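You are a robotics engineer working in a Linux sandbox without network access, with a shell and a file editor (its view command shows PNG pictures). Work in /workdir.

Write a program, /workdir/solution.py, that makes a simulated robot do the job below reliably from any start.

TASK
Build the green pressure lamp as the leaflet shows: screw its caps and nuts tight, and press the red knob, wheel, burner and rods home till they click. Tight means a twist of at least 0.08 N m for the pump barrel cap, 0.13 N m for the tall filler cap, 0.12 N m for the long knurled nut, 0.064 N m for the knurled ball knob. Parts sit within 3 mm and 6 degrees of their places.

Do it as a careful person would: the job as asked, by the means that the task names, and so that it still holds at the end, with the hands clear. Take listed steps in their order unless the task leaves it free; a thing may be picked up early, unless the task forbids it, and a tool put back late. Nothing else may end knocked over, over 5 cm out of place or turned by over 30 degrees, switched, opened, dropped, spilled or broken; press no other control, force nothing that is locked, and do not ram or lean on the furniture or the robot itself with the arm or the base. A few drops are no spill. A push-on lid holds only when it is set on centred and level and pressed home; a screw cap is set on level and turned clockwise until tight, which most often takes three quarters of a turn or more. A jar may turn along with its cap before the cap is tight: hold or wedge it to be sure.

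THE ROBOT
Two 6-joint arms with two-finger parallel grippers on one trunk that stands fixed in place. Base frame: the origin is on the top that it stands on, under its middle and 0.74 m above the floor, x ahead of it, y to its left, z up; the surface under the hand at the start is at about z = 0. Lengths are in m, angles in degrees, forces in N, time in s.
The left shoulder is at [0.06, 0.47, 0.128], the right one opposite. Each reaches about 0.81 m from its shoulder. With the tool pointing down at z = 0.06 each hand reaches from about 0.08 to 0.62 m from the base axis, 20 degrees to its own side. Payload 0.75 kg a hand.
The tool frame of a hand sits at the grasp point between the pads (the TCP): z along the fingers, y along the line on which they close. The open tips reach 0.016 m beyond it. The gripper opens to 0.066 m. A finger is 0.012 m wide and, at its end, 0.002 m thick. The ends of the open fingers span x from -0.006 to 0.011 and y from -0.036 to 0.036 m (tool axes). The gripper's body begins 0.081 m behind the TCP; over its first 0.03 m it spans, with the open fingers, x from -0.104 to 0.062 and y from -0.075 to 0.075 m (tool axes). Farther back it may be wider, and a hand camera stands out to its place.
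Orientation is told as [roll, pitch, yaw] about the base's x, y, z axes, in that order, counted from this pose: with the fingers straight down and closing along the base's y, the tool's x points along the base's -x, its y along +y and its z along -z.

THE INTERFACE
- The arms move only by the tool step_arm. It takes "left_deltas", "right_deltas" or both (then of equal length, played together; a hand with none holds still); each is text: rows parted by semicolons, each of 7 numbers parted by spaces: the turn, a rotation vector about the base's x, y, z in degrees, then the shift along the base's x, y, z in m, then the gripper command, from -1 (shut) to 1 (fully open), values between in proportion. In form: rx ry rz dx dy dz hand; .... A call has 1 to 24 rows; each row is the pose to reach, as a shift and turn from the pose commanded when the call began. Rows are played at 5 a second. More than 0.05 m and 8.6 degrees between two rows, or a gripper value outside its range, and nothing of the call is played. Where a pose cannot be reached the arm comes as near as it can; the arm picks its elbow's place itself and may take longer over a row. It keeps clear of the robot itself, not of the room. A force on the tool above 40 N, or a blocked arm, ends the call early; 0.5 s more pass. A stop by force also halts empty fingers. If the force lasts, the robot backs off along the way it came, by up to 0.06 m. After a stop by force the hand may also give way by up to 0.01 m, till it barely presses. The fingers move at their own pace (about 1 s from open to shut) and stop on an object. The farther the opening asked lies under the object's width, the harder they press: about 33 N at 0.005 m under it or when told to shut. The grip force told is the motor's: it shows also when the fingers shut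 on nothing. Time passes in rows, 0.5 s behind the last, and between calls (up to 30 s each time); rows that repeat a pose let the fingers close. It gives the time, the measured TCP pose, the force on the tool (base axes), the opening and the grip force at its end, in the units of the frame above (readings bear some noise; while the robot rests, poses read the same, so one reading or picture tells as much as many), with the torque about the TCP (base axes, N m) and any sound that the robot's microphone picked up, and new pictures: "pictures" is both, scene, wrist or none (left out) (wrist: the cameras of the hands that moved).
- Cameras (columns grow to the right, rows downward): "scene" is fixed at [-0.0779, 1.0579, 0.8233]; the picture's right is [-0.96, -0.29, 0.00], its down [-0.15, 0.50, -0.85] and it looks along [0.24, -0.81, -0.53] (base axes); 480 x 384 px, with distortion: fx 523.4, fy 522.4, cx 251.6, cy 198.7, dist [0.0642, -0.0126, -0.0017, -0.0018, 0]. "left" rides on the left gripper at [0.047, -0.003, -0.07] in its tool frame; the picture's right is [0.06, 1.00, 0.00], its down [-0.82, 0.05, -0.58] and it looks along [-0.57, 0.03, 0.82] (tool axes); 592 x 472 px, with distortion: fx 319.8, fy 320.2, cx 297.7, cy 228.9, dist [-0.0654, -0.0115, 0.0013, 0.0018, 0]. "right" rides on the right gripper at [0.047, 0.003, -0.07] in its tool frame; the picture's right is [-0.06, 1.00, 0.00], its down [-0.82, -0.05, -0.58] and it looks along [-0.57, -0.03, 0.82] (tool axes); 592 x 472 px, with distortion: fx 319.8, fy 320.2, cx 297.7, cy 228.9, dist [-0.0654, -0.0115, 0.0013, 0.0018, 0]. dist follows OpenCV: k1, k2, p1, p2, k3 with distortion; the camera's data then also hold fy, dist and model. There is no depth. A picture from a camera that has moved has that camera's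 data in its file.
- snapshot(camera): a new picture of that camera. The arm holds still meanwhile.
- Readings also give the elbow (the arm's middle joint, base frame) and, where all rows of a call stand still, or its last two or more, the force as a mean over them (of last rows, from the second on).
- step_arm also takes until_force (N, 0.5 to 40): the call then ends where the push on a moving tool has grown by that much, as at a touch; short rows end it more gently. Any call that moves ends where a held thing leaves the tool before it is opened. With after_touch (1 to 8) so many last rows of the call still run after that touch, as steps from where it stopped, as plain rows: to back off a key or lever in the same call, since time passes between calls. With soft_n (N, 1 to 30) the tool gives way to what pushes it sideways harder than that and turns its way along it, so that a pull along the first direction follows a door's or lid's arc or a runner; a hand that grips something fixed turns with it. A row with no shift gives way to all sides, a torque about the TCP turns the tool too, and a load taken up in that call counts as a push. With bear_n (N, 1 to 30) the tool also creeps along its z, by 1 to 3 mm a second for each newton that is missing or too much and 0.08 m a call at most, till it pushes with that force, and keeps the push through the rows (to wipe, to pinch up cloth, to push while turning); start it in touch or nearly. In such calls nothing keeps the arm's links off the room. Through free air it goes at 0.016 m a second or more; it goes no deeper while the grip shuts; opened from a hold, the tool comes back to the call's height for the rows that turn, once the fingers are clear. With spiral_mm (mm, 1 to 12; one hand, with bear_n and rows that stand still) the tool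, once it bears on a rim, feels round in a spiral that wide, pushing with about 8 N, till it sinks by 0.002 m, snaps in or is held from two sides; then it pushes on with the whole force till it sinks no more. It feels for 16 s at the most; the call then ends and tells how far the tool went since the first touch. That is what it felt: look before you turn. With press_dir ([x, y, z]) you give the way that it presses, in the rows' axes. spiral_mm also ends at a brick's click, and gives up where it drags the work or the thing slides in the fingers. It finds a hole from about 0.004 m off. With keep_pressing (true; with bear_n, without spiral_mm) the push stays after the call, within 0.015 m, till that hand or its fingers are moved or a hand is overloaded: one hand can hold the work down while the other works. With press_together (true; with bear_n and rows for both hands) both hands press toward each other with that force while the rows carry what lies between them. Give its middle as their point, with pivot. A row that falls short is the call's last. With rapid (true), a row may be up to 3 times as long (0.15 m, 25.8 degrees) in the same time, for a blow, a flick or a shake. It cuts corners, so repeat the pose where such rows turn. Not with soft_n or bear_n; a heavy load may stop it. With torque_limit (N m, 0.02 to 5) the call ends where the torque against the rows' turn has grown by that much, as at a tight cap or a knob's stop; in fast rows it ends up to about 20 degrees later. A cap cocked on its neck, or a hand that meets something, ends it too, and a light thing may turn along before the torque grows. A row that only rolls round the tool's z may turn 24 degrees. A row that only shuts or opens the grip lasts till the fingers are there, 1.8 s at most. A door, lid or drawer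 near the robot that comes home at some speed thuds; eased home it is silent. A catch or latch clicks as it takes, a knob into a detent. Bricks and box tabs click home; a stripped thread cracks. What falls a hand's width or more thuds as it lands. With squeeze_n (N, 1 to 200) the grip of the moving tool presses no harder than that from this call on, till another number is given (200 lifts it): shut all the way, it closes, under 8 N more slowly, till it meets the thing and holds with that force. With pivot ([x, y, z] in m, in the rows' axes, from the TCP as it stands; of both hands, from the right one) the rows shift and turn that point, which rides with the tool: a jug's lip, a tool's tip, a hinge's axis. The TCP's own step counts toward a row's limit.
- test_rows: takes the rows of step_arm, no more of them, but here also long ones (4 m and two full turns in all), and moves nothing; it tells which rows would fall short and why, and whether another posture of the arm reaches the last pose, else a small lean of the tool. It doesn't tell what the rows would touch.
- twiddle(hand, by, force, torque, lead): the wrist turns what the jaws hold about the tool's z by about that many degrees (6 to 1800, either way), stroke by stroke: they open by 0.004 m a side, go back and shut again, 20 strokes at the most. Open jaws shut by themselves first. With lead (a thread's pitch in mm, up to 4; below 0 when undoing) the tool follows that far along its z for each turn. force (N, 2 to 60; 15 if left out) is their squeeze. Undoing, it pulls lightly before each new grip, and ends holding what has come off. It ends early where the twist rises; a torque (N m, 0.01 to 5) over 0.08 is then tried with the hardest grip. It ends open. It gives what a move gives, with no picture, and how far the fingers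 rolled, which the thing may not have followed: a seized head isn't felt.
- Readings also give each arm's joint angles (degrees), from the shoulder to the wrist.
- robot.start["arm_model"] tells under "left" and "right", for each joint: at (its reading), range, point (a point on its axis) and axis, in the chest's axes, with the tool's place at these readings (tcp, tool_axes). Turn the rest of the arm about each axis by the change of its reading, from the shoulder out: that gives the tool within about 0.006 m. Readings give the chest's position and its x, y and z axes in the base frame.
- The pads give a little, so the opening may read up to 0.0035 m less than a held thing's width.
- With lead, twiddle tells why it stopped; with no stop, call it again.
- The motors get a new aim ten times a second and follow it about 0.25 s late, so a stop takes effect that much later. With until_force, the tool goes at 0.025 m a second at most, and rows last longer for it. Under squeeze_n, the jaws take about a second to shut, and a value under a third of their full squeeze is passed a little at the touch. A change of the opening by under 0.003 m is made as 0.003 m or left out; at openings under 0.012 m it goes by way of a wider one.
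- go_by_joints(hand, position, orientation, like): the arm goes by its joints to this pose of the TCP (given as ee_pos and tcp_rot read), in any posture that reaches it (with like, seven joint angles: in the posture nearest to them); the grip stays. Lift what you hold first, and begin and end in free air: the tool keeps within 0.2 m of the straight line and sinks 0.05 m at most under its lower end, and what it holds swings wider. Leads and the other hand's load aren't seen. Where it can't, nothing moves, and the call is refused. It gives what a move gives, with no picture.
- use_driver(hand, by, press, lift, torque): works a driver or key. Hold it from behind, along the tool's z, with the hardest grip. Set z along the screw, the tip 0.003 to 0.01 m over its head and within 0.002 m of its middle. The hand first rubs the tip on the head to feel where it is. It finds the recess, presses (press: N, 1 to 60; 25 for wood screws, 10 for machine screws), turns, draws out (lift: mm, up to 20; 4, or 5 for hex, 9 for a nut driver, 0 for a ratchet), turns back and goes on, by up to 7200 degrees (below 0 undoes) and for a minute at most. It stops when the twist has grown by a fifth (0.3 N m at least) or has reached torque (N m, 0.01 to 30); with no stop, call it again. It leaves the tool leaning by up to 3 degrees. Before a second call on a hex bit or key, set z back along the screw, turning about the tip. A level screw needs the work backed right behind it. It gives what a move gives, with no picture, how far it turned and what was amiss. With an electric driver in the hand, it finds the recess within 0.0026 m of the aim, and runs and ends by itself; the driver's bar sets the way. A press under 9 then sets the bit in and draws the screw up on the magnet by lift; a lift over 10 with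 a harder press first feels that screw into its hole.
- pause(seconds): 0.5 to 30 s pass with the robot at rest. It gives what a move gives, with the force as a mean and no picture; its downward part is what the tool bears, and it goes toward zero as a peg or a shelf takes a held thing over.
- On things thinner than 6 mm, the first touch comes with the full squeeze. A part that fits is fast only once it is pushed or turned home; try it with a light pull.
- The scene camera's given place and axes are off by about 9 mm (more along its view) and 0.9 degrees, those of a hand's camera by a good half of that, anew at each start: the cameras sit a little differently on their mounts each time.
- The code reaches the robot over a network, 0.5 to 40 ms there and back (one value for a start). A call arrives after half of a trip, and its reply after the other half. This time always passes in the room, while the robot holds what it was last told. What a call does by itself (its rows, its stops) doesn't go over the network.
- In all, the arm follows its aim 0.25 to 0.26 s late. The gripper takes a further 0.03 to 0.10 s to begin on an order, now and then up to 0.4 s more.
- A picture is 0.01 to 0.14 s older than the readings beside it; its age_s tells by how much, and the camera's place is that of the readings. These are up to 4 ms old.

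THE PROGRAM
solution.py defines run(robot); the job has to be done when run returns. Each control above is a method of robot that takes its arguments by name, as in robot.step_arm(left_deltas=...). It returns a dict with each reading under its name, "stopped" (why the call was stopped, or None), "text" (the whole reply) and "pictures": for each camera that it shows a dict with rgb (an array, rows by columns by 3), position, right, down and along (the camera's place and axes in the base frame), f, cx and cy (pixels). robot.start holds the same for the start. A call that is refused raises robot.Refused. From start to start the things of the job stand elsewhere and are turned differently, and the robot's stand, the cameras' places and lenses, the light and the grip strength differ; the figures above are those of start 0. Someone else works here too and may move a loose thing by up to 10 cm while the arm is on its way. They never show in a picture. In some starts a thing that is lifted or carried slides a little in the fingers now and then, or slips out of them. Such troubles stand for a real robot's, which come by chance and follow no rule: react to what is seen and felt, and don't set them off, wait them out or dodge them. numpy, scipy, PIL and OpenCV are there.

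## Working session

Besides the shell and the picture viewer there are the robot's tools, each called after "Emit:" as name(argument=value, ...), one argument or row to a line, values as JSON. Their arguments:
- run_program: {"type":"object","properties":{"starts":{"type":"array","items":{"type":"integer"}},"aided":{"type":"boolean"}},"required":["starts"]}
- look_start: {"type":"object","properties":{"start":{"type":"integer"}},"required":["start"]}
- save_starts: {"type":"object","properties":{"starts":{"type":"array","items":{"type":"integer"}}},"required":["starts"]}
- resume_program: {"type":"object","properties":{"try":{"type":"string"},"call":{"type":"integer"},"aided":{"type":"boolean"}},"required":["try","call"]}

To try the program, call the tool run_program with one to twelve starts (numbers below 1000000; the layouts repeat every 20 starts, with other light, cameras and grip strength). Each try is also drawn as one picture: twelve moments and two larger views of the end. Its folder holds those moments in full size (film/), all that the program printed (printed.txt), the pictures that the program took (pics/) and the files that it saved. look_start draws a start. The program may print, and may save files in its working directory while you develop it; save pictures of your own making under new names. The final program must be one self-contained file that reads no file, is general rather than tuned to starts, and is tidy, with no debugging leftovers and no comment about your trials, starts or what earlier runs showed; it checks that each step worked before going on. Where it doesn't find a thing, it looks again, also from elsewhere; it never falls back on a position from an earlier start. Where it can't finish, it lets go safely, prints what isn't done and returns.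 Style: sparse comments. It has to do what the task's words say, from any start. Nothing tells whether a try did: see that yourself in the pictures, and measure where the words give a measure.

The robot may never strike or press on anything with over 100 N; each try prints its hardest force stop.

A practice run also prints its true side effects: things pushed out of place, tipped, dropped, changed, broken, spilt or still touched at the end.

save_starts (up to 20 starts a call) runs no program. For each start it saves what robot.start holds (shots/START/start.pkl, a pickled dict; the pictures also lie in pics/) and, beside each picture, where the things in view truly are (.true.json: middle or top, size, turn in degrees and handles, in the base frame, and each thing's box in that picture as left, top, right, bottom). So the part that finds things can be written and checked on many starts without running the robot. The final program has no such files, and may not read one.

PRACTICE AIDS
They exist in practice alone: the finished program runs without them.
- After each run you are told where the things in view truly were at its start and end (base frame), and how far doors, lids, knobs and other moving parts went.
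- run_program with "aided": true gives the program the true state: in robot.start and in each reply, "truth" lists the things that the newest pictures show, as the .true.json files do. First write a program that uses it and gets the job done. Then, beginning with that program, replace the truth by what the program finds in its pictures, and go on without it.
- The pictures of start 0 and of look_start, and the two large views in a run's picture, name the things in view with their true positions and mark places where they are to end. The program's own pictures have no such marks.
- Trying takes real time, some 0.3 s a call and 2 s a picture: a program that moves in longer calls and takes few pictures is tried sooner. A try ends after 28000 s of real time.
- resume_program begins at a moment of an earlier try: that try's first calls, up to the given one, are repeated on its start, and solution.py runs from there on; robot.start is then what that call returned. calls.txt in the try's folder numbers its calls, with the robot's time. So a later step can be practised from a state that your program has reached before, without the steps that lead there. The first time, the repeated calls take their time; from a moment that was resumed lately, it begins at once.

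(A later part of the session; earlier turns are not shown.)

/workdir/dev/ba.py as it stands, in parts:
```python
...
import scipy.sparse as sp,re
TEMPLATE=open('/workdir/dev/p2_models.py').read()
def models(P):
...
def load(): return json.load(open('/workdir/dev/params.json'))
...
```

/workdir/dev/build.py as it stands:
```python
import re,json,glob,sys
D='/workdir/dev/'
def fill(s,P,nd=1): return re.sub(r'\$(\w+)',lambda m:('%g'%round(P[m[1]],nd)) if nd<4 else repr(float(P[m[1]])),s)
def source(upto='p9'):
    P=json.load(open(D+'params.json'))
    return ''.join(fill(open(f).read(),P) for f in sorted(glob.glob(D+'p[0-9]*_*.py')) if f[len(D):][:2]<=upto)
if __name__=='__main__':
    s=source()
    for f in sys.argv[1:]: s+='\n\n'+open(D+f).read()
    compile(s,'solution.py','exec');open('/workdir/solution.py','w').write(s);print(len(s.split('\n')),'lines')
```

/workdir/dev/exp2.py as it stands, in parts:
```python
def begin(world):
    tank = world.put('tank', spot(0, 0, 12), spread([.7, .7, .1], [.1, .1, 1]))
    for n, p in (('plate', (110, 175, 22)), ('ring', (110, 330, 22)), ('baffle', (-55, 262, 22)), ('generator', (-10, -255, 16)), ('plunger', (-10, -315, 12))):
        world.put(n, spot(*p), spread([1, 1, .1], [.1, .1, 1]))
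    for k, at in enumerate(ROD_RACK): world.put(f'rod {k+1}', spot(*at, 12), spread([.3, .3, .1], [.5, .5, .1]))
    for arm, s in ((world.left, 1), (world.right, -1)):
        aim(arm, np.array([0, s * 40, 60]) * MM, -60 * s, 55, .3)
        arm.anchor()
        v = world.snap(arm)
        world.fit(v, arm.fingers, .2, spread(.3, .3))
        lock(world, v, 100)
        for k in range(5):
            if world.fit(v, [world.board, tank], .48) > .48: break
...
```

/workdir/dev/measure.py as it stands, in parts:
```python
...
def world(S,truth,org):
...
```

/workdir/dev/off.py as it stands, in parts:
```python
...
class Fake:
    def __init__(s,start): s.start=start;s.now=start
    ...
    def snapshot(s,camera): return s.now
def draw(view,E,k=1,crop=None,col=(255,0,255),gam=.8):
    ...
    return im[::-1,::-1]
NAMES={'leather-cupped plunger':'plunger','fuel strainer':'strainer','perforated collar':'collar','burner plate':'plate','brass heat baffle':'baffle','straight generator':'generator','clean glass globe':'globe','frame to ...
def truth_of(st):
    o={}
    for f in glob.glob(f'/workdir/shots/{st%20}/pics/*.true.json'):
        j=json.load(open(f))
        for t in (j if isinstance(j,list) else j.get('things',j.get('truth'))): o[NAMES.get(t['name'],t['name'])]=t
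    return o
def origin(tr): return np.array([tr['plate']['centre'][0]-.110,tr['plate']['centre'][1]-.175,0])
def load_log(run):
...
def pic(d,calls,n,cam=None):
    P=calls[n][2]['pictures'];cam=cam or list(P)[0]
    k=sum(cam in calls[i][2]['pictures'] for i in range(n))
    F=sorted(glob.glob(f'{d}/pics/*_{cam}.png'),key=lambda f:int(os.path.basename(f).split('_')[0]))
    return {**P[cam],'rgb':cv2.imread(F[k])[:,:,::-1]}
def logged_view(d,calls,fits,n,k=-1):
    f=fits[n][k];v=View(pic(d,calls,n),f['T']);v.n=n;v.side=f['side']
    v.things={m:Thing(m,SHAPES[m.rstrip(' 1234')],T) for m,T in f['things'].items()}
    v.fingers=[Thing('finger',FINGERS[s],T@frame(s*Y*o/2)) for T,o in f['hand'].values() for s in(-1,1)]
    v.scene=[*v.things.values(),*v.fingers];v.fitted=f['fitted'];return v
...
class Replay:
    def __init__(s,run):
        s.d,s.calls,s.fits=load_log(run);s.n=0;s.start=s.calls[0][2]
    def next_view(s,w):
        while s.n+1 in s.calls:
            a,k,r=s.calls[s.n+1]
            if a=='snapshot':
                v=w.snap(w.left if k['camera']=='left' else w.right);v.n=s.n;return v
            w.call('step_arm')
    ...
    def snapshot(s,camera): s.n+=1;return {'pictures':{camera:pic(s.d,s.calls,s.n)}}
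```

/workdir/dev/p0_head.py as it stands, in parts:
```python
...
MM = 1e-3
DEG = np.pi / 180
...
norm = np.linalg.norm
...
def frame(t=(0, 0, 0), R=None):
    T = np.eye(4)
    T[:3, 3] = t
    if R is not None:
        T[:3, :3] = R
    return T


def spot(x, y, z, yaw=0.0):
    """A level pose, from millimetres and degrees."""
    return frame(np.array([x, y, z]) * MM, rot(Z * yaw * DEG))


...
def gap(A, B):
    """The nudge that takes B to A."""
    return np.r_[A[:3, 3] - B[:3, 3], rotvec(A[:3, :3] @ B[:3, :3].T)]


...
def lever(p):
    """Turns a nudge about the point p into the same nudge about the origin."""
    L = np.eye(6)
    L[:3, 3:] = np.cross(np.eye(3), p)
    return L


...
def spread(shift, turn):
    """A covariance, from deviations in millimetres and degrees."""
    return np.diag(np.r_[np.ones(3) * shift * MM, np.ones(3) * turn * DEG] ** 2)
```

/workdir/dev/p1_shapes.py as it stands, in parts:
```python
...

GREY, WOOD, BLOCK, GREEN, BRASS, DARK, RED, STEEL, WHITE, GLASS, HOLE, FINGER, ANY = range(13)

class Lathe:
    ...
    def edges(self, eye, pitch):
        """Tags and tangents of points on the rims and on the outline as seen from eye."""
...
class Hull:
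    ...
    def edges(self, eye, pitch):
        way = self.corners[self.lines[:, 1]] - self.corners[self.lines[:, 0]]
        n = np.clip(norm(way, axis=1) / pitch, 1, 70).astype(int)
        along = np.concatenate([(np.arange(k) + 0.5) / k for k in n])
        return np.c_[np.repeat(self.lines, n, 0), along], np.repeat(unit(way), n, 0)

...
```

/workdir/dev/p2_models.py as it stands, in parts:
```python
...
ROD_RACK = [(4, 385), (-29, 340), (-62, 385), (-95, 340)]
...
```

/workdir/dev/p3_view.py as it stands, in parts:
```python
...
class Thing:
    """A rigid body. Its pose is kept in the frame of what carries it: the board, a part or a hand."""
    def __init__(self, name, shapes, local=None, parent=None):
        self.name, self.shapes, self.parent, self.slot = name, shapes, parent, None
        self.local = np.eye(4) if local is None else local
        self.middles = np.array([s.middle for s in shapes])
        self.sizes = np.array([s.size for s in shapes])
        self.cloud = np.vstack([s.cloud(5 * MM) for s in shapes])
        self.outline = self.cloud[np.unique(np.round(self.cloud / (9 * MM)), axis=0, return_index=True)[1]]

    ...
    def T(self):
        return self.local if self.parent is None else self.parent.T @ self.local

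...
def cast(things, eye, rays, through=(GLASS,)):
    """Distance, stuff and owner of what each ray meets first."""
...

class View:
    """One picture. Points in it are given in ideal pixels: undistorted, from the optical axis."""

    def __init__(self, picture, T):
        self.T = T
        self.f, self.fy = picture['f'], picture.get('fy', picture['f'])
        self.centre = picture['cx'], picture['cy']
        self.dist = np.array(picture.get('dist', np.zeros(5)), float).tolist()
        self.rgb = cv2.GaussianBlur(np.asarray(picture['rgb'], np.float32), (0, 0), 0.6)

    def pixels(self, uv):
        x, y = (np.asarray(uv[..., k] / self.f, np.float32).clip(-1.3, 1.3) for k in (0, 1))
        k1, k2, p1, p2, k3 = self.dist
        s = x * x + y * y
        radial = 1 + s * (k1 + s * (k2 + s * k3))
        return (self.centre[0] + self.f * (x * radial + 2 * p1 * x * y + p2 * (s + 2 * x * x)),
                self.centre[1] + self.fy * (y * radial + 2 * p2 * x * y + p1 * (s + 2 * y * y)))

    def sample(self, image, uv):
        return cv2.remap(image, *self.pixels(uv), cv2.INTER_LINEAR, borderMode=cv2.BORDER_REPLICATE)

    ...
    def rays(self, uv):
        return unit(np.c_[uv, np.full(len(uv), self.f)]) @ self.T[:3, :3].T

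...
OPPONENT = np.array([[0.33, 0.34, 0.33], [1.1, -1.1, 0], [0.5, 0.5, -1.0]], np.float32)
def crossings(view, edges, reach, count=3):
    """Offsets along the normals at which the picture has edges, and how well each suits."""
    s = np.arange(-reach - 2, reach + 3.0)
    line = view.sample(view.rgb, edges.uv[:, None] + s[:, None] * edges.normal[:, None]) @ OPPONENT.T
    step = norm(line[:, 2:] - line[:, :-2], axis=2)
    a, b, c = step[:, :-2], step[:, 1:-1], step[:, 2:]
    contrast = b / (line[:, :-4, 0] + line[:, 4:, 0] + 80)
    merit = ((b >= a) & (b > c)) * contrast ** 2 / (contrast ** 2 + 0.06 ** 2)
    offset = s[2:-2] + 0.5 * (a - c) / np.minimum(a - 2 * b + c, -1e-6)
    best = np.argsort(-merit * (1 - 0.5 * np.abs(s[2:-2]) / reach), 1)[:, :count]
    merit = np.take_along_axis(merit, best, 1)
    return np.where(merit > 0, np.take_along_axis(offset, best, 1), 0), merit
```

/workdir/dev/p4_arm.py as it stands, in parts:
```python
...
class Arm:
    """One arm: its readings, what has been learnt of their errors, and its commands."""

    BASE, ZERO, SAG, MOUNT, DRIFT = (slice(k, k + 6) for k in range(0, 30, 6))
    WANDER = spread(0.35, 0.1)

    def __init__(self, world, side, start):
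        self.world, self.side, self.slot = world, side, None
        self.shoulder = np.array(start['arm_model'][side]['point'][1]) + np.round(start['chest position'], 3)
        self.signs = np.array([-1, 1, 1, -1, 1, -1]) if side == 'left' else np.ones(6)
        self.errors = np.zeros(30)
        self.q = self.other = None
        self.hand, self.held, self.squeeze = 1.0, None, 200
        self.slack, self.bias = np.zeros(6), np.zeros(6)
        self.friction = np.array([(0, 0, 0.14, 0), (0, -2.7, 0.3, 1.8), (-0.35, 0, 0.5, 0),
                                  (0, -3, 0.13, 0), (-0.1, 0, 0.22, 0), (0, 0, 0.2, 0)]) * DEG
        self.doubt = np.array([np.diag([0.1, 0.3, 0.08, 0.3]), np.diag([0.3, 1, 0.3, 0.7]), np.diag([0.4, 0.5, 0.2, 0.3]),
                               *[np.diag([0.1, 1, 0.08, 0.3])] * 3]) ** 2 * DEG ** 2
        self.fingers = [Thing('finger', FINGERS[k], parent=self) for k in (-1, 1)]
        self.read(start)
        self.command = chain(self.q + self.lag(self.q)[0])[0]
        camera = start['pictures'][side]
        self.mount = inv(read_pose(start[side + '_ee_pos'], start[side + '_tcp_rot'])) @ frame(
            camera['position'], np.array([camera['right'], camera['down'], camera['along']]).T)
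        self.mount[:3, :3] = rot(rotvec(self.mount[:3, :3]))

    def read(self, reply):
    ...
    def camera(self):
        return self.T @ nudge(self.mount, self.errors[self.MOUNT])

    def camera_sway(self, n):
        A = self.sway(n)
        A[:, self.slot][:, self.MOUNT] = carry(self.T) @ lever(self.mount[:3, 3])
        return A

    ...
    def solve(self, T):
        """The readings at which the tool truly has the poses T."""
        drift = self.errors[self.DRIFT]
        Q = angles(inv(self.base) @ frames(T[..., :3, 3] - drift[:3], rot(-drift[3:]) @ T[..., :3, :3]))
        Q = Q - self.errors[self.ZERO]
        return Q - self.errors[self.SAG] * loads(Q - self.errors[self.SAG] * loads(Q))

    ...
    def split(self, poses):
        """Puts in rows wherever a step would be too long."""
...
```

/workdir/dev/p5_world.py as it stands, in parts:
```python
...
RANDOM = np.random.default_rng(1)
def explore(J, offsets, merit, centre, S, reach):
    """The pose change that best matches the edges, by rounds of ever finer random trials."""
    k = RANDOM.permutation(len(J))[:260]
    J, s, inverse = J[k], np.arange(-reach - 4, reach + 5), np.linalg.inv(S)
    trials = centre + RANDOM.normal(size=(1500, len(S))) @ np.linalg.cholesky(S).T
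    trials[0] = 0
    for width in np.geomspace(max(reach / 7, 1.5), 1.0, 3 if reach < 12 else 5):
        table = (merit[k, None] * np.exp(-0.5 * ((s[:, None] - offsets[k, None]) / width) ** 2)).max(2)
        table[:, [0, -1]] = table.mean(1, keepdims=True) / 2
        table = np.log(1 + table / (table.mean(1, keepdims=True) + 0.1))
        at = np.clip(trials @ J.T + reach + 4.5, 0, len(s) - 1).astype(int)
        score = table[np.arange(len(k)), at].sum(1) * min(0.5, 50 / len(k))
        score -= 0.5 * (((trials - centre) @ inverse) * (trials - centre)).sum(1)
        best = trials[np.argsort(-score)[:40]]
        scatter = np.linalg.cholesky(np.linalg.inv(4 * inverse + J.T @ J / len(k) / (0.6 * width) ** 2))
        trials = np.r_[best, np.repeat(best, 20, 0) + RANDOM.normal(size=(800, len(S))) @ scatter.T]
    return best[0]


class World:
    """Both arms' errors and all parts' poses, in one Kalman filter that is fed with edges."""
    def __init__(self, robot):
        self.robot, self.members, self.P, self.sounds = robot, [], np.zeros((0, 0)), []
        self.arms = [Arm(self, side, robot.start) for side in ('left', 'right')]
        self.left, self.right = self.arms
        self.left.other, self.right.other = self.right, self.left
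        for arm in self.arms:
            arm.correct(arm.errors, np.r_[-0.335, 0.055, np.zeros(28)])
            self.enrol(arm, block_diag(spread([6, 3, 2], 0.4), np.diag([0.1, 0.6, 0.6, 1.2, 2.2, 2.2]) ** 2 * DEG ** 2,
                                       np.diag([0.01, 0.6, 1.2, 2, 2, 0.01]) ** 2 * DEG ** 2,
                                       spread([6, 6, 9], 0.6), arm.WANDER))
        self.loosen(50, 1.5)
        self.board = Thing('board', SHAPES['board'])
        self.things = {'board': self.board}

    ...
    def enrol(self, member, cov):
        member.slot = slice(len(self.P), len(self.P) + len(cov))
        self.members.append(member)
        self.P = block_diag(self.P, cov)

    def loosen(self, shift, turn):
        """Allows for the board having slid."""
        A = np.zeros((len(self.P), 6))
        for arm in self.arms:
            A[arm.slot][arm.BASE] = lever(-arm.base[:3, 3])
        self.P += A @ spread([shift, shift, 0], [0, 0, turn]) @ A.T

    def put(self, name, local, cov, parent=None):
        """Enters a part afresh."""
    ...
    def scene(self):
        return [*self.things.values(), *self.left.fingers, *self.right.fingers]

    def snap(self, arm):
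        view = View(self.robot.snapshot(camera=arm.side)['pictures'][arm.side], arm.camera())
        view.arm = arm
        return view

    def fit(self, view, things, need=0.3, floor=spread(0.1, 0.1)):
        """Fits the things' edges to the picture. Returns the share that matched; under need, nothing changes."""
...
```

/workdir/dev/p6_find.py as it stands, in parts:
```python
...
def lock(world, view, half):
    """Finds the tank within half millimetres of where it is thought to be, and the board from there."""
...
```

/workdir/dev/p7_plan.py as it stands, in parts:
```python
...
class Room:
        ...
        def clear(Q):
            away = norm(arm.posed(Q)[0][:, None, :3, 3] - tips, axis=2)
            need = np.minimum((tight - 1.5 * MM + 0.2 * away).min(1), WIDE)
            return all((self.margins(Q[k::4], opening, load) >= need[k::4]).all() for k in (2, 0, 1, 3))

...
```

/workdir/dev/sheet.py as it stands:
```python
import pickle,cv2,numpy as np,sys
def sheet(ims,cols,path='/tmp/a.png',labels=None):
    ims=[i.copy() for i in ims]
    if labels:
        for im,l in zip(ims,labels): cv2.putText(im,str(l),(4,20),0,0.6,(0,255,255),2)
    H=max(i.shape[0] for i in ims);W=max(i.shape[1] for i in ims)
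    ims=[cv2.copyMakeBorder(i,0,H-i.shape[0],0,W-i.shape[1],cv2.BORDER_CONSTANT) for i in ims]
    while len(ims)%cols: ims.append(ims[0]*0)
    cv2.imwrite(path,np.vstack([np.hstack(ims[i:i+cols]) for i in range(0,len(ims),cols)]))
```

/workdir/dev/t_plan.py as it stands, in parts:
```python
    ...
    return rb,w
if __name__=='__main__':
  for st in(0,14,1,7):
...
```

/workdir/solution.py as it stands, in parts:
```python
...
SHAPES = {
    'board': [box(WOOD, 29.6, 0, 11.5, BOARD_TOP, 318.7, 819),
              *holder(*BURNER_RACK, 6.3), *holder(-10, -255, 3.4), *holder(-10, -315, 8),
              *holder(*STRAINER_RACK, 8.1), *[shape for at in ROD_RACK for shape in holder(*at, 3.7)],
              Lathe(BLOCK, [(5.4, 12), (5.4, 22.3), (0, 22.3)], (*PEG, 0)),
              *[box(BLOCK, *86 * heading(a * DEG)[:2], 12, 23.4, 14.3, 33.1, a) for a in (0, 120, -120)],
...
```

View /tmp/a.png

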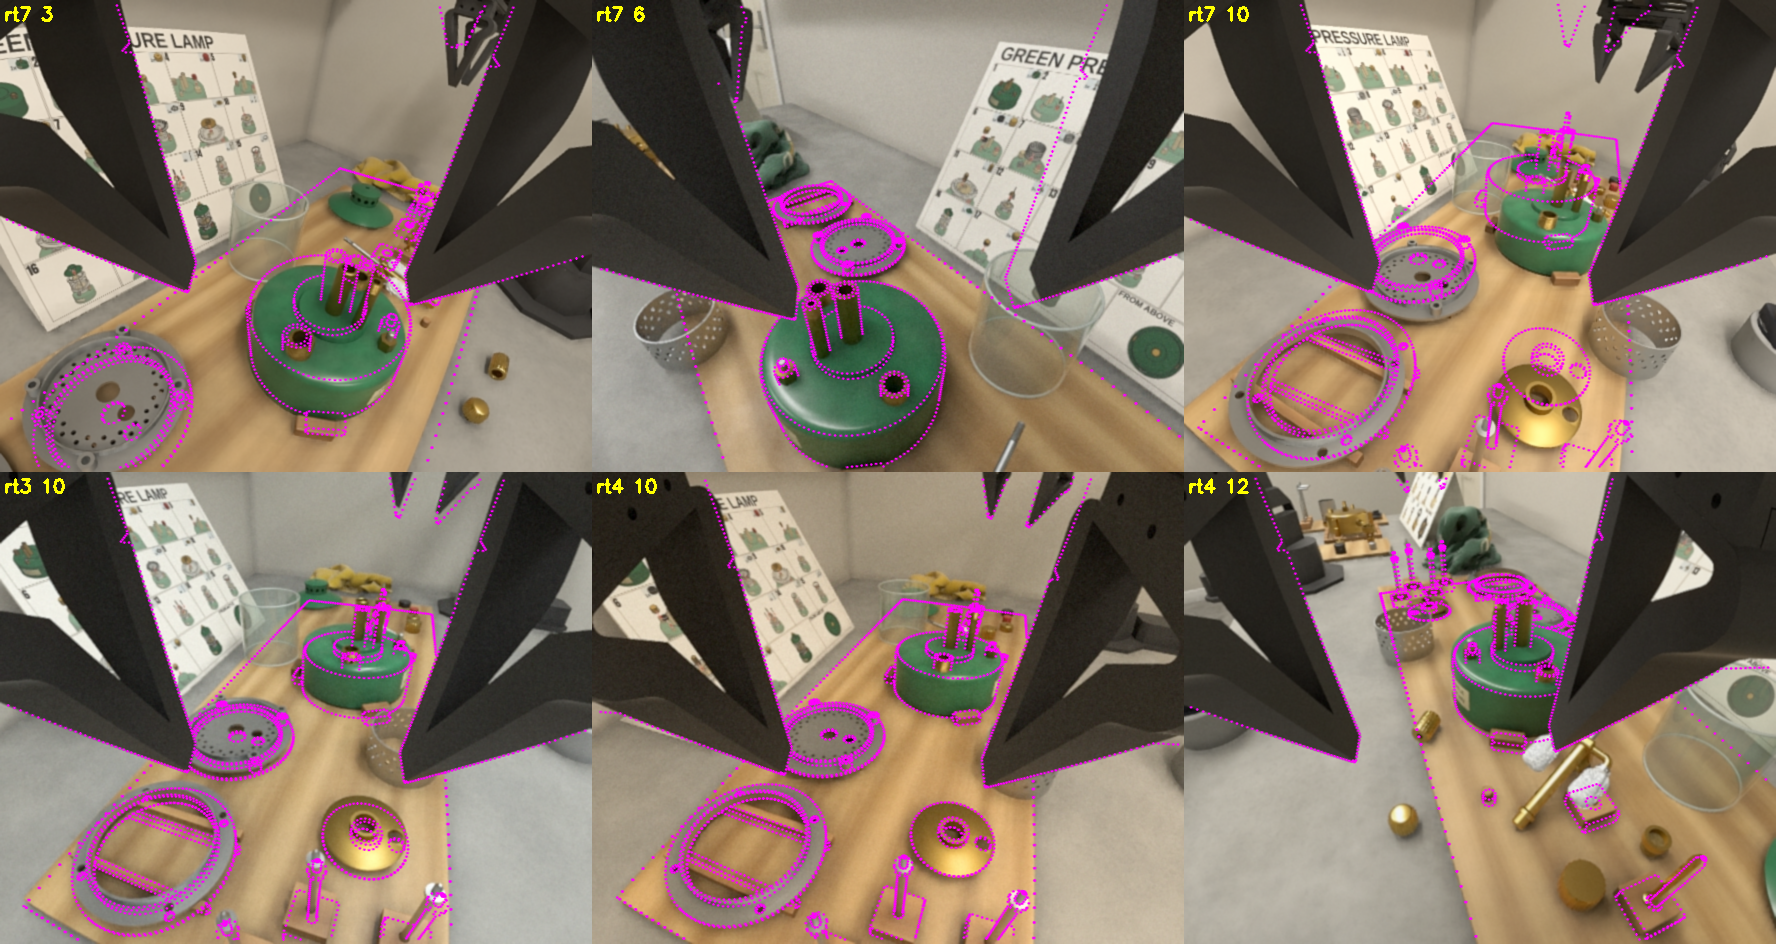

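```bash
cd /workdir/dev; cat > col2.py <<'E'
from off import *
NM='GREY WOOD BLOCK GREEN BRASS DARK RED STEEL WHITE GLASS HOLE FINGER ANY'.split()
D={};RAW=[]
for st in(0,1,2,5,6,8,9):
    d,calls,fits=load_log(f'008_start{st}');tr=truth_of(st);org=origin(tr);ref={}
    for n in fits:
        v=logged_view(d,calls,fits,n)
        for m,t in tr.items():
            if m in SHAPES and m not in v.things and m not in('rod','nut','burner') and t['tilt']<1: v.scene.append(Thing(m,SHAPES[m],frame(np.r_[t['centre'][:2],t['foot_top_z'][0]]-org)))
        if 'burner' in tr and tr['burner']['tilt']<1: v.scene.append(Thing('burner',SHAPES['burner'],spot(-5,-170,15)))
        g=np.stack(np.meshgrid(np.arange(-290,290,2.),np.arange(-225,225,2.)),-1)
        dep,stuff,own=[a.reshape(g.shape[:2]) for a in cast(v.scene,v.T[:3,3],v.rays(g.reshape(-1,2)))]
        r,gg,b=np.log(v.sample(v.rgb,g)+6).transpose(2,0,1);F=np.stack([(r+gg+b)/3,r-gg,b-gg],-1)
        w=np.median(F[stuff==WOOD],0);ref.setdefault(v.side,[]).append(w)
        for s in range(13):
          for o in np.unique(own[stuff==s]):
            m=cv2.erode(((stuff==s)&(own==o)).astype(np.uint8),np.ones((3,3)))>0
            nm=NM[s]+(':'+v.scene[o].name.rstrip(' 1234') if s in(BRASS,STEEL,GREEN,ANY) else '')
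            f=(F-w)[m&((dep<.4)|(s==GREY))]
            if len(f): D.setdefault(nm,[]).append(f[RANDOM.permutation(len(f))[:300]])
    for s in ref: print(st,s,np.mean(ref[s],0),np.std(ref[s],0))
for k in sorted(D):
    f=np.vstack(D[k]);print('%-18s'%k,len(f),*[np.percentile(f[:,i],[5,25,50,75,95]) for i in range(3)])
E
OMP_NUM_THREADS=1 python col2.py
```

```text
0 left [ 4.89  0.27 -0.45] [0.05 0.   0.  ]
0 right [ 4.79  0.3  -0.46] [0.07 0.01 0.03]
1 left [ 4.79  0.21 -0.38] [0.01 0.   0.  ]
1 right [ 4.78  0.2  -0.36] [0.07 0.01 0.02]
2 left [ 4.79  0.25 -0.43] [0.01 0.   0.  ]
2 right [ 4.81  0.2  -0.4 ] [0.07 0.01 0.02]
5 left [ 4.87  0.24 -0.41] [0.02 0.   0.01]
5 right [ 4.88  0.18 -0.38] [0.05 0.01 0.02]
6 left [ 4.71  0.23 -0.42] [0.01 0.   0.  ]
6 right [ 4.69  0.24 -0.43] [0.05 0.01 0.02]
8 left [ 4.59  0.22 -0.43] [0.07 0.   0.  ]
8 right [ 4.71  0.24 -0.43] [0.08 0.01 0.02]
9 left [ 4.83  0.24 -0.43] [0.02 0.   0.  ]
9 right [ 4.66  0.19 -0.39] [0.05 0.01 0.02]
ANY:board          788 [-1.73 -1.45 -1.1  -0.86  0.47] [-0.22  0.06  0.11  0.15  0.25] [-0.36 -0.21 -0.12  0.05  0.38]
ANY:collar         4388 [-0.57 -0.44 -0.35 -0.26 -0.12] [-0.07 -0.03 -0.02 -0.    0.01] [-0.01  0.03  0.06  0.09  0.17]
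ANY:plate          5 [-0.92 -0.75 -0.69 -0.67 -0.58] [-0.26 -0.24 -0.24 -0.22 -0.2 ] [0.38 0.38 0.38 0.39 0.39]
ANY:strainer       427 [-0.99 -0.73 -0.6  -0.48 -0.23] [-0.04 -0.02 -0.01  0.01  0.07] [-0.51 -0.28 -0.21 -0.18 -0.15]
BLOCK              17242 [-0.85 -0.38 -0.22 -0.07  0.13] [0.01 0.06 0.09 0.12 0.17] [-0.21 -0.07 -0.03  0.02  0.11]
BRASS:baffle       4200 [-0.78 -0.66 -0.43 -0.08  0.36] [-0.08  0.    0.03  0.04  0.06] [-0.48 -0.41 -0.37 -0.34 -0.24]
BRASS:burner       3692 [-0.86 -0.65 -0.5  -0.31  0.27] [-0.14  0.01  0.06  0.19  0.26] [-0.94 -0.63 -0.43 -0.31  0.2 ]
BRASS:filler cap   5759 [-0.87 -0.52 -0.29 -0.03  0.24] [-0.02 -0.    0.03  0.05  0.2 ] [-0.69 -0.43 -0.37 -0.35 -0.31]
BRASS:generator    2642 [-0.98 -0.84 -0.74 -0.62 -0.26] [0.05 0.18 0.22 0.26 0.3 ] [-1.02 -0.89 -0.78 -0.64 -0.19]
BRASS:plunger      101 [-0.91 -0.75 -0.65 -0.48 -0.34] [-0.01  0.02  0.04  0.06  0.08] [-0.49 -0.41 -0.38 -0.34 -0.29]
BRASS:pump cap     3449 [-0.88 -0.63 -0.37 -0.19  0.21] [-0.02 -0.    0.02  0.06  0.2 ] [-0.72 -0.45 -0.39 -0.35 -0.32]
BRASS:strainer     164 [-1.13 -0.93 -0.62 -0.51 -0.22] [0.03 0.09 0.15 0.18 0.23] [-0.91 -0.65 -0.53 -0.43 -0.33]
BRASS:tank         8848 [-1.53 -1.29 -1.13 -0.86 -0.45] [-0.55 -0.3  -0.15  0.    0.06] [-0.9  -0.76 -0.64 -0.47 -0.28]
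DARK               3398 [-1.17 -1.01 -0.96 -0.91 -0.84] [-0.22 -0.2  -0.18 -0.17 -0.07] [0.19 0.31 0.33 0.35 0.37]
FINGER             45658 [-1.78 -1.5  -1.32 -1.15 -0.21] [-0.22 -0.19 -0.17 -0.14 -0.1 ] [0.17 0.24 0.28 0.31 0.35]
GREEN:hood         8400 [-1.09 -0.68 -0.57 -0.5  -0.09] [-1.1  -0.98 -0.9  -0.83 -0.52] [-0.09 -0.03  0.    0.03  0.18]
GREEN:tank         16314 [-1.26 -0.98 -0.69 -0.47  0.02] [-1.02 -0.88 -0.65 -0.48 -0.26] [-0.23 -0.14 -0.05  0.    0.13]
GREY               21000 [-0.56 -0.    0.17  0.32  0.64] [-0.24 -0.2  -0.19 -0.18 -0.13] [0.11 0.29 0.32 0.33 0.35]
HOLE               1115 [-2.39 -2.2  -2.   -1.76 -1.27] [-0.53 -0.25 -0.09  0.06  0.24] [-0.72 -0.52 -0.39 -0.19  0.34]
RED                1893 [-0.93 -0.64 -0.52 -0.45 -0.4 ] [0.73 0.79 0.82 0.85 0.9 ] [-0.04  0.13  0.17  0.2   0.23]
STEEL:burner       1670 [-0.63 -0.42 -0.3  -0.15  0.34] [-0.24 -0.18 -0.06 -0.03  0.01] [-0.33 -0.06  0.04  0.27  0.39]
STEEL:collar       5 [0.41 0.42 0.47 0.47 0.48] [-0.22 -0.22 -0.21 -0.21 -0.2 ] [0.36 0.36 0.37 0.37 0.38]
STEEL:plate        6300 [-0.46 -0.24 -0.15 -0.08  0.  ] [-0.23 -0.21 -0.21 -0.2  -0.18] [0.32 0.33 0.34 0.35 0.37]
STEEL:plunger      340 [-0.59 -0.35 -0.22 -0.14 -0.03] [-0.19 -0.12 -0.08 -0.04 -0.01] [0.01 0.1  0.17 0.23 0.33]
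STEEL:ring         4200 [-0.49 -0.21 -0.12 -0.06  0.05] [-0.23 -0.22 -0.21 -0.2  -0.03] [0.09 0.33 0.34 0.36 0.37]
STEEL:rod          3623 [-0.53 -0.41 -0.29  0.01  0.56] [-0.23 -0.2  -0.05  0.01  0.06] [-0.03  0.04  0.15  0.35  0.39]
STEEL:tank         252 [-0.75 -0.52 -0.25  0.13  0.42] [-0.31 -0.24 -0.21 -0.18 -0.12] [0.01 0.09 0.22 0.32 0.38]
WHITE              2365 [-0.04  0.15  0.27  0.38  0.53] [-0.25 -0.23 -0.22 -0.21 -0.19] [0.31 0.34 0.36 0.39 0.41]
WOOD               21000 [-0.39 -0.11  0.    0.12  0.28] [-0.08 -0.02  0.    0.02  0.05] [-0.08 -0.03  0.    0.04  0.11]
```

```bash
cd /workdir/dev; python - <<'E'
s=open('p1_shapes.py').read()
s=s.replace("GREY, WOOD, BLOCK, GREEN, BRASS, DARK, RED, STEEL, WHITE, GLASS, HOLE, FINGER, ANY = range(13)","GREY, WOOD, BLOCK, GREEN, BRASS, DARK, RED, STEEL, WHITE, GLASS, HOLE, FINGER, MATT, ANY = range(14)")
open('p1_shapes.py','w').write(s)
s=open('p2_models.py').read()
a=s.index("    'plate'");b=s.index("    'baffle'");s=s[:a]+s[a:b].replace('STEEL','MATT')+s[b:]
a=s.index("    'ring'");b=s.index("    'hood'");s=s[:a]+s[a:b].replace('STEEL','MATT')+s[b:]
open('p2_models.py','w').write(s)
s=open('p3_view.py').read()
s=s.replace('''class View:''','''def ramp(value, no, yes):
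    return np.clip((value - no) * (2 / (yes - no)) - 1, -1, 1)


def evidence(stuff, tone):
    """From -1 to 1, how well tones (light, red and blue, against those of the board) suit the stuff."""
    light, red, blue = np.moveaxis(tone, -1, 0)
    if stuff == GREEN:
        return ramp(red, -0.25, -0.42)
    if stuff == BRASS:
        return np.minimum(ramp(blue, -0.1, -0.27), ramp(red, -0.75, -0.5))
    if stuff == RED:
        return ramp(red, 0.3, 0.55)
    if stuff in (DARK, FINGER):
        return np.minimum.reduce([ramp(light, -0.45, -0.75), ramp(blue, 0.03, 0.18), ramp(np.abs(red), 0.5, 0.35)])
    if stuff == WHITE:
        return np.minimum(ramp(light, -0.3, 0), ramp(blue, 0.1, 0.27))
    if stuff == MATT:
        return np.minimum(ramp(light, -1.1, -0.8), ramp(blue, 0.08, 0.24))
    if stuff == HOLE:
        return ramp(light, -0.7, -1.3)
    return np.zeros_like(light)


class View:''')
s=s.replace('''    def __init__(self, picture, T):
        self.T = T
''','''    def __init__(self, picture, T, wood=(4.78, 0.235, -0.415)):
        self.T = T
''')
s=s.replace('''(0, 0), 0.6)

    def pixels''','''(0, 0), 0.6)
        self.wood = np.zeros(3, np.float32)
        tones = self.tones(self.rgb[::4, ::4]).reshape(-1, 3)
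        tones = tones[(np.abs(tones - wood) < (0.5, 0.12, 0.13)).all(1)]
        self.wood = np.float32(wood) if len(tones) < 500 else np.median(tones, 0)

    def tones(self, rgb):
        return np.log(rgb + 6) @ np.float32([[1 / 3, 1, 0], [1 / 3, -1, -1], [1 / 3, 0, 1]]) - self.wood

    def pixels''')
s=s.replace('''    line = view.sample(view.rgb, edges.uv[:, None] + s[:, None] * edges.normal[:, None]) @ OPPONENT.T
''','''    rgb = view.sample(view.rgb, edges.uv[:, None] + s[:, None] * edges.normal[:, None])
    line, tones = rgb @ OPPONENT.T, view.tones(rgb)
''')
s=s.replace('''    offset = s[2:-2] +''','''    for stuff in set(edges.stuff.ravel()) & {GREEN, BRASS, RED, DARK, FINGER, MATT}:
        for own, other, near, far in ((0, 1, np.s_[:-4], np.s_[4:]), (1, 0, np.s_[4:], np.s_[:-4])):
            k = np.flatnonzero(edges.stuff[own] == stuff)
            suits = evidence(stuff, tones[k])
            alone = np.isin(edges.stuff[other, k], (GREY, WOOD))[:, None]
            merit[k] *= (1 + 0.75 * np.minimum(suits[:, near], 0)) * (1 - 0.5 * alone * np.maximum(suits[:, far], 0))
    offset = s[2:-2] +''')
open('p3_view.py','w').write(s)
E
cat > t_reg.py <<'E'
from off import *
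def begin(world):
    tank = world.put('tank', spot(0, 0, 12), spread([.7, .7, .1], [.1, .1, 1]))
    for n, p in (('plate', (110, 175, 22)), ('ring', (110, 330, 22)), ('baffle', (-55, 262, 22)), ('generator', (-10, -255, 16)), ('plunger', (-10, -315, 12))):
        world.put(n, spot(*p), spread([1, 1, .1], [.1, .1, 1]))
    for k, at in enumerate(ROD_RACK): world.put(f'rod {k+1}', spot(*at, 12), spread([.3, .3, .1], [.5, .5, .1]))
def replay(st,verbose=True):
    rb=Replay(f'008_start{st}');w=World(rb);begin(w);o='';V=[]
    for i in range(10):
        v=rb.next_view(w);V.append(v);arm=v.arm
        if i<2:
            o+='f%.2f '%w.fit(v,arm.fingers,.6,spread(.3,.3));lock(w,v,100)
        c=arm.camera()
        for k in range(4):
            q=w.fit(v,list(w.things.values()),.42);o+='%.2f'%q+('/' if q<.42 else '')
            if q>.42: break
        o+='(%.1f) '%(norm(gap(c,v.T)[:3])/MM)
    if verbose: print(st,o)
    return w,V
if __name__=='__main__':
    for st in range(10): replay(st)
E
OMP_NUM_THREADS=1 python t_reg.py
```

```text
0 f0.71 0.61(21.8) f0.74 0.62(5.5) 0.63(0.4) 0.59(0.7) 0.61(0.7) 0.67(0.2) 0.68(0.9) 0.71(0.5) 0.58(0.2) 0.57(0.2) 
1 f0.74 0.61(13.9) f0.69 0.63(4.6) 0.65(4.3) 0.61(0.4) 0.62(0.6) 0.63(0.6) 0.70(0.8) 0.65(0.2) 0.55(0.4) 0.59(0.3) 
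2 f0.74 0.62(11.7) f0.72 0.62(8.6) 0.63(1.3) 0.60(0.6) 0.57(1.8) 0.64(0.5) 0.66(0.7) 0.69(0.3) 0.59(0.3) 0.59(0.1) 
3 f0.71 0.61(19.1) f0.77 0.65(14.6) 0.62(2.0) 0.62(2.2) 0.50(2.9) 0.58(1.3) 0.59(0.1) 0.62(0.4) 0.53(0.3) 0.56(0.1) 
4 f0.67 0.59(14.7) f0.69 0.35/0.57(15.5) 0.62(1.2) 0.59(1.3) 0.47(2.6) 0.57(0.4) 0.64(0.7) 0.65(0.2) 0.61(0.1) 0.60(0.7) 
5 f0.69 0.60(14.1) f0.80 0.64(5.3) 0.63(2.8) 0.61(0.9) 0.64(1.3) 0.67(0.3) 0.69(0.6) 0.72(0.8) 0.62(0.3) 0.61(0.3) 
6 f0.76 0.55(17.7) f0.74 0.60(7.9) 0.56(1.0) 0.54(0.9) 0.59(0.3) 0.59(0.4) 0.68(0.5) 0.68(0.2) 0.64(0.4) 0.61(0.6) 
7 f0.70 0.24/0.25/0.24/0.21/(0.0) f0.73 0.62(20.0) 0.11/0.11/0.16/0.11/(0.0) 0.11/0.11/0.11/0.11/(0.0) 0.61(2.3) 0.61(0.6) 0.69(0.7) 0.73(0.4) 0.67(0.2) 0.59(0.2) 
8 f0.72 0.58(8.8) f0.75 0.29/0.25/0.25/0.27/(0.0) 0.58(3.1) 0.56(1.4) 0.20/0.20/0.20/0.20/(0.0) 0.25/0.21/0.21/0.21/(0.0) 0.66(10.8) 0.66(0.3) 0.54(0.5) 0.55(0.6) 
9 f0.70 0.58(13.2) f0.79 0.64(5.4) 0.59(1.3) 0.56(1.0) 0.61(0.7) 0.61(0.2) 0.67(0.6) 0.68(0.3) 0.59(0.3) 0.53(0.3) 
```

```bash
cd /workdir/dev; cat > t_reg2.py <<'E'
from t_reg import *
for st,i0 in((7,0),(8,1),(4,1)):
    rb=Replay(f'008_start{st}');w=World(rb);begin(w)
    for i in range(i0+1):
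        v=rb.next_view(w);arm=v.arm;w.fit(v,arm.fingers,.6,spread(.3,.3));c0=arm.camera();lock(w,v,100)
        if i<i0: w.fit(v,list(w.things.values()),.42)
    c=arm.camera();A=lever(-c[:3,3])@arm.camera_sway(len(w.P));S=A@w.P@A.T
    print('lock moved',gap(c,c0)/np.r_[[MM]*3,[DEG]*3],'sd',np.sqrt(np.diag(S))/np.r_[[MM]*3,[DEG]*3])
    P=w.P.copy();ok=0
    for k in range(30):
        w.P=P*(1+k%4)**2
        q=w.fit(v,[w.board,w.things['tank']],.5)
        if q>.5: break
    d=gap(v.T,c);print(k,q,d/np.r_[[MM]*3,[DEG]*3],'mahal',np.sqrt(d@np.linalg.solve(S,d)),'\n',arm.errors[:24].reshape(4,6)/np.array([[MM]*3+[DEG]*3,[DEG]*6,[DEG]*6,[MM]*3+[DEG]*3]),origin(truth_of(st)))
E
OMP_NUM_THREADS=1 python t_reg2.py
```

```text
lock moved [ 3.95  3.59 -0.05  0.04  0.    0.02] sd [13.42 18.77  6.54  2.04  1.67  2.63]
1 0.6385825312499686 [18.98 24.44  4.73 -5.67  6.5   2.82] mahal 6.153487184768619 
 [[-295.04   95.97    0.12   -0.41    0.56   -0.83]
 [  -0.     -0.18   -0.15   -6.06   -1.44   -4.5 ]
 [   0.     -0.08   -0.2    -0.     -0.03   -0.  ]
 [   0.75    2.16   -1.58    0.33    0.17   -0.1 ]] [ 0.31 -0.08  0.  ]
lock moved [ 6.68 -8.85 -0.27 -0.27 -0.06 -0.21] sd [10.06 12.21  5.35  1.45  1.41  2.61]
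0 0.6077222566705324 [-11.41   7.72   1.27   1.32   1.44  -6.53] mahal 2.6859582574681755 
 [[-320.65   40.96    0.09    0.04    0.03   -2.13]
 [  -0.01   -0.05   -0.04    0.29   -0.      4.7 ]
 [   0.     -0.02   -0.05    0.     -0.      0.  ]
 [   1.42    3.67   -2.99    0.03    0.04    0.13]] [ 0.31 -0.03  0.  ]
lock moved [ 6.58 -4.28 -1.76 -1.41  0.18 -0.59] sd [10.52  5.93  5.23  1.04  1.44  2.44]
0 0.54019485338211 [-3.99 11.14 -1.32 -2.05 -2.24 -0.31] mahal 3.4325145947354634 
 [[-357.31   78.77   -0.04   -0.52   -0.22    0.59]
 [   0.      0.48    0.04   -3.17    0.16    0.  ]
 [   0.      0.16    0.05    0.06    0.      0.  ]
 [  13.1    -5.81  -11.74    0.34    0.13    0.23]] [ 0.36 -0.08  0.  ]
```

```bash
cd /workdir/dev; python - <<'E'
s=open('p5_world.py').read()
s=s.replace("RANDOM.normal(size=(1500, len(S))) @ np.linalg.cholesky(S).T","RANDOM.normal(size=(150 * reach, len(S))) @ np.linalg.cholesky(S).T")
s=s.replace("3 if reach < 12 else 5)","3 + reach // 8)")
s=s.replace("""            self.enrol(arm, block_diag(spread([6, 3, 2], 0.4), np.diag([0.1, 0.6, 0.6, 1.2, 2.2, 2.2]) ** 2 * DEG ** 2,
                                       np.diag([0.01, 0.6, 1.2, 2, 2, 0.01]) ** 2 * DEG ** 2,
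                                       spread([6, 6, 9], 0.6), arm.WANDER))
""","""            self.enrol(arm, arm.UNKNOWN)
""")
s=s.replace('''        view = View(self.robot.snapshot(camera=arm.side)['pictures'][arm.side], arm.camera())
        view.arm = arm
        return view
''','''        view = View(self.robot.snapshot(camera=arm.side)['pictures'][arm.side], arm.camera(), arm.wood)
        view.arm, arm.wood = arm, view.wood
        return view

    def register(self, view, things=None, need=0.42):
        """Fits the picture to what stands firm, with growing allowance for errors."""
        things = things or [t for t in self.things.values() if t.firm]
        before = self.P.copy()
        for doubt in (0, 0, 0.15, 0.4, 0.4, 0.7):
            self.P = before.copy()
            self.P[view.arm.slot, view.arm.slot] += doubt ** 2 * view.arm.UNKNOWN
            self.loosen(20 * doubt, 2 * doubt)
            if self.fit(view, things, need + 0.1 * doubt) > need + 0.1 * doubt:
                return True
        self.P = before
        return False
''')
open('p5_world.py','w').write(s)
s=open('p4_arm.py').read()
s=s.replace("""    WANDER = spread(0.35, 0.1)
""","""    WANDER = spread(0.35, 0.1)
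    UNKNOWN = block_diag(spread([6, 3, 2], 0.4), np.diag([0.1, 0.8, 0.8, 3, 3, 3.5]) ** 2 * DEG ** 2,
                         np.diag([0.01, 0.6, 1.2, 2, 2, 0.01]) ** 2 * DEG ** 2, spread([6, 6, 9], 0.6), WANDER)
""")
s=s.replace("        self.errors = np.zeros(30)\n","        self.errors, self.wood = np.zeros(30), (4.78, 0.235, -0.415)\n")
open('p4_arm.py','w').write(s)
s=open('p3_view.py').read()
s=s.replace("def __init__(self, picture, T, wood=(4.78, 0.235, -0.415)):","def __init__(self, picture, T, wood):")
s=s.replace("        self.local = np.eye(4) if local is None else local\n","        self.local, self.firm = np.eye(4) if local is None else local, True\n")
open('p3_view.py','w').write(s)
s=open('off.py').read()
s=s.replace("v=View(pic(d,calls,n),f['T'])","v=View(pic(d,calls,n),f['T'],(4.78,.235,-.415))")
open('off.py','w').write(s)
s=open('t_reg.py').read()
s=s.replace("""        for k in range(4):
            q=w.fit(v,list(w.things.values()),.42);o+='%.2f'%q+('/' if q<.42 else '')
            if q>.42: break
""","""        Q.clear();w.register(v,[w.board,w.things['tank']] if i<2 else None,.48 if i<2 else .42);o+='/'.join(Q)
""").replace("def replay","""Q=[];_f=World.fit
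def fit(*a): q=_f(*a);Q.append('%.2f'%q);return q
World.fit=fit
def replay""").replace("replay(st)\n","t0=time.time();w,V=replay(st);print('   %.1fs'%(time.time()-t0),*[a.errors[6:18]/DEG for a in w.arms])\n")
open('t_reg.py','w').write(s)
E
OMP_NUM_THREADS=1 python t_reg.py
```

```text
0 f0.72 0.61(23.1) f0.74 0.63(2.6) 0.62(1.0) 0.61(1.3) 0.61(0.9) 0.67(0.1) 0.67(1.1) 0.70(0.3) 0.58(0.2) 0.57(0.2) 
   0.9s [ 0.01 -0.01 -0.04  0.27  1.76  2.51  0.    0.09  0.04  0.43  0.04 -0.  ] [-0.01 -0.41  0.26  1.06 -0.83 -3.01  0.    0.06  0.08  0.2  -0.29 -0.  ]
1 f0.74 0.63(11.1) f0.69 0.63(7.3) 0.65(4.1) 0.62(0.8) 0.62(0.7) 0.63(0.5) 0.70(0.9) 0.65(0.2) 0.54(0.4) 0.59(0.3) 
   0.8s [ 0.02 -0.23  0.08 -2.53  1.09  2.07  0.   -0.02  0.05 -0.04 -0.12 -0.  ] [ 0.01 -0.37  0.08 -2.05 -0.24  0.23  0.    0.18  0.13  0.32  0.08  0.  ]
2 f0.74 0.64(5.8) f0.72 0.62(5.8) 0.63(1.4) 0.60(0.7) 0.57(2.0) 0.59(0.3) 0.63(1.5) 0.61(0.4) 0.53(0.4) 0.56(0.1) 
   0.8s [ 0.01 -0.28  0.29 -1.55 -0.68  2.38  0.   -0.05  0.28  0.2   0.22  0.  ] [-0.01 -0.6  -0.17  0.21  1.34 -1.4   0.    0.4   0.02  0.32  0.39 -0.  ]
3 f0.71 0.61(19.1) f0.77 0.63(13.2) 0.63(2.0) 0.62(1.6) 0.51(3.0) 0.59(1.4) 0.59(0.1) 0.62(0.5) 0.53(0.3) 0.56(0.1) 
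   0.8s [-0.06 -0.08 -0.58  4.38  1.27 -2.09  0.   -0.37 -0.14  0.84  0.74 -0.  ] [ 0.06  0.13 -0.14 -2.58 -0.55  2.93  0.    0.1  -0.27 -0.17 -0.36  0.  ]
4 f0.67 0.60(14.4) f0.69 0.58(16.1) 0.62(1.1) 0.60(1.2) 0.56(2.2) 0.64(0.5) 0.68(0.9) 0.68(0.3) 0.63(0.4) 0.60(0.5) 
   0.8s [-0.06  0.49 -0.18  2.73 -0.08 -2.32  0.   -0.23  0.07  0.15  0.65  0.  ] [ 0.06  0.15  0.   -4.49  1.02  1.46  0.    0.05 -0.03 -0.1   0.42 -0.  ]
5 f0.68 0.59(14.8) f0.80 0.65(8.2) 0.63(3.2) 0.61(1.1) 0.64(1.2) 0.67(0.4) 0.69(0.5) 0.72(0.9) 0.62(0.4) 0.61(0.3) 
   0.8s [ 0.04 -0.35  0.2  -3.99 -0.43 -0.81  0.    0.11  0.36  0.33  0.54 -0.  ] [-0.01 -0.04  0.26 -0.29 -2.17 -2.84  0.    0.27 -0.24 -0.57 -1.09  0.  ]
6 f0.76 0.57(17.7) f0.74 0.60(7.7) 0.57(1.8) 0.54(1.0) 0.59(0.3) 0.59(0.4) 0.69(0.6) 0.68(0.1) 0.64(0.4) 0.61(0.6) 
   0.8s [-0.01  0.09 -0.19  0.2   2.31 -1.86  0.   -0.02 -0.19  0.19 -0.09 -0.  ] [ 0.02 -0.09 -0.05 -1.36  0.77  0.99  0.    0.09 -0.2   0.36  0.02  0.  ]
7 f0.70 0.64(32.0) f0.77 0.59(15.8) 0.65(3.6) 0.61(1.3) 0.58(3.5) 0.59(0.5) 0.68(0.3) 0.70(0.3) 0.66(0.2) 0.59(0.2) 
   0.8s [ 0.08 -0.63  0.24 -7.68 -1.37 -1.13  0.    0.27  0.57  0.17  0.41 -0.  ] [-0.04 -0.42  0.04 -0.83 -0.49  2.67  0.    0.12 -0.05  0.04  1.17  0.  ]
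8 f0.72 0.59(10.1) f0.75 0.61(16.5) 0.58(1.7) 0.56(1.3) 0.62(0.5) 0.64(0.5) 0.66(0.5) 0.65(0.6) 0.54(0.3) 0.56(0.3) 
   0.8s [ 0.   -0.23 -0.08  0.16  0.77 -5.46  0.   -0.12  0.12  0.38  0.68 -0.  ] [ 0.01  0.18 -0.38 -0.52  0.02  7.16  0.    0.09 -0.47 -0.47 -0.47  0.  ]
9 f0.70 0.61(15.4) f0.79 0.64(4.4) 0.59(1.2) 0.57(0.9) 0.61(0.6) 0.62(0.2) 0.67(0.7) 0.69(0.4) 0.59(0.4) 0.53(0.3) 
   0.8s [ 0.    0.13 -0.04  0.67  0.2   0.    0.   -0.1  -0.05  0.25  0.29 -0.  ] [-0.01 -0.07 -0.23  1.75 -1.01 -1.63  0.    0.19 -0.31 -0.51 -0.42 -0.  ]
```

```bash
cd /workdir/dev; cat > t_reg3.py <<'E'
from t_reg import *
out={}
for st in range(10):
    w,V=replay(st,False)
    out[st]=([(v.n,v.arm.side,v.T,v.wood) for v in V],{n:t.T for n,t in w.things.items()})
pickle.dump(out,open('survey.pkl','wb'))
E
OMP_NUM_THREADS=1 python t_reg3.py; cat > sv.py <<'E'
from off import *
SV=pickle.load(open('/workdir/dev/survey.pkl','rb'))
def views(st):
    d,calls,fits=load_log(f'008_start{st}');V=[];rb=Replay(f'008_start{st}');w=World(rb)
    for n,T in SV[st][1].items():
        if n!='board': w.put(n,T,spread(.3,.3))
    for n,side,T,wood in SV[st][0]:
        v=View(pic(d,calls,n),T,wood);v.arm=w.left if side=='left' else w.right
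        V.append(v)
    from t_reg import replay
    return replay(st,False)
E
cat > v2.py <<'E'
from t_reg import *
ims=[]
for st in (0,2,3,4,5,6,7,9):
    w,V=replay(st,False);tr=truth_of(st);c=np.array(tr['burner']['centre'])-origin(tr);print(st,c,tr['burner']['tilt'],tr['burner']['yaw'])
    for i in(4,9): ims.append(draw(V[i],None,1.8,(c,170)))
sheet(ims,6,labels=np.repeat((0,2,3,4,5,6,7,9),2).tolist())
E
OMP_NUM_THREADS=1 python v2.py; rm sv.py t_reg3.py survey.pkl
```

```text
0 [ 0.01 -0.14  0.03] 71 -130.0
2 [-0.04 -0.12  0.03] 71 88.0
3 [-0.02 -0.14  0.03] 71 67.0
4 [-0.   -0.13  0.03] 68 115.0
5 [ 0.02 -0.13  0.03] 72 54.0
6 [-0.05 -0.17  0.03] 72 -175.0
7 [-0.01 -0.15  0.03] 69 109.0
9 [-0.03 -0.18  0.03] 72 -115.0
```

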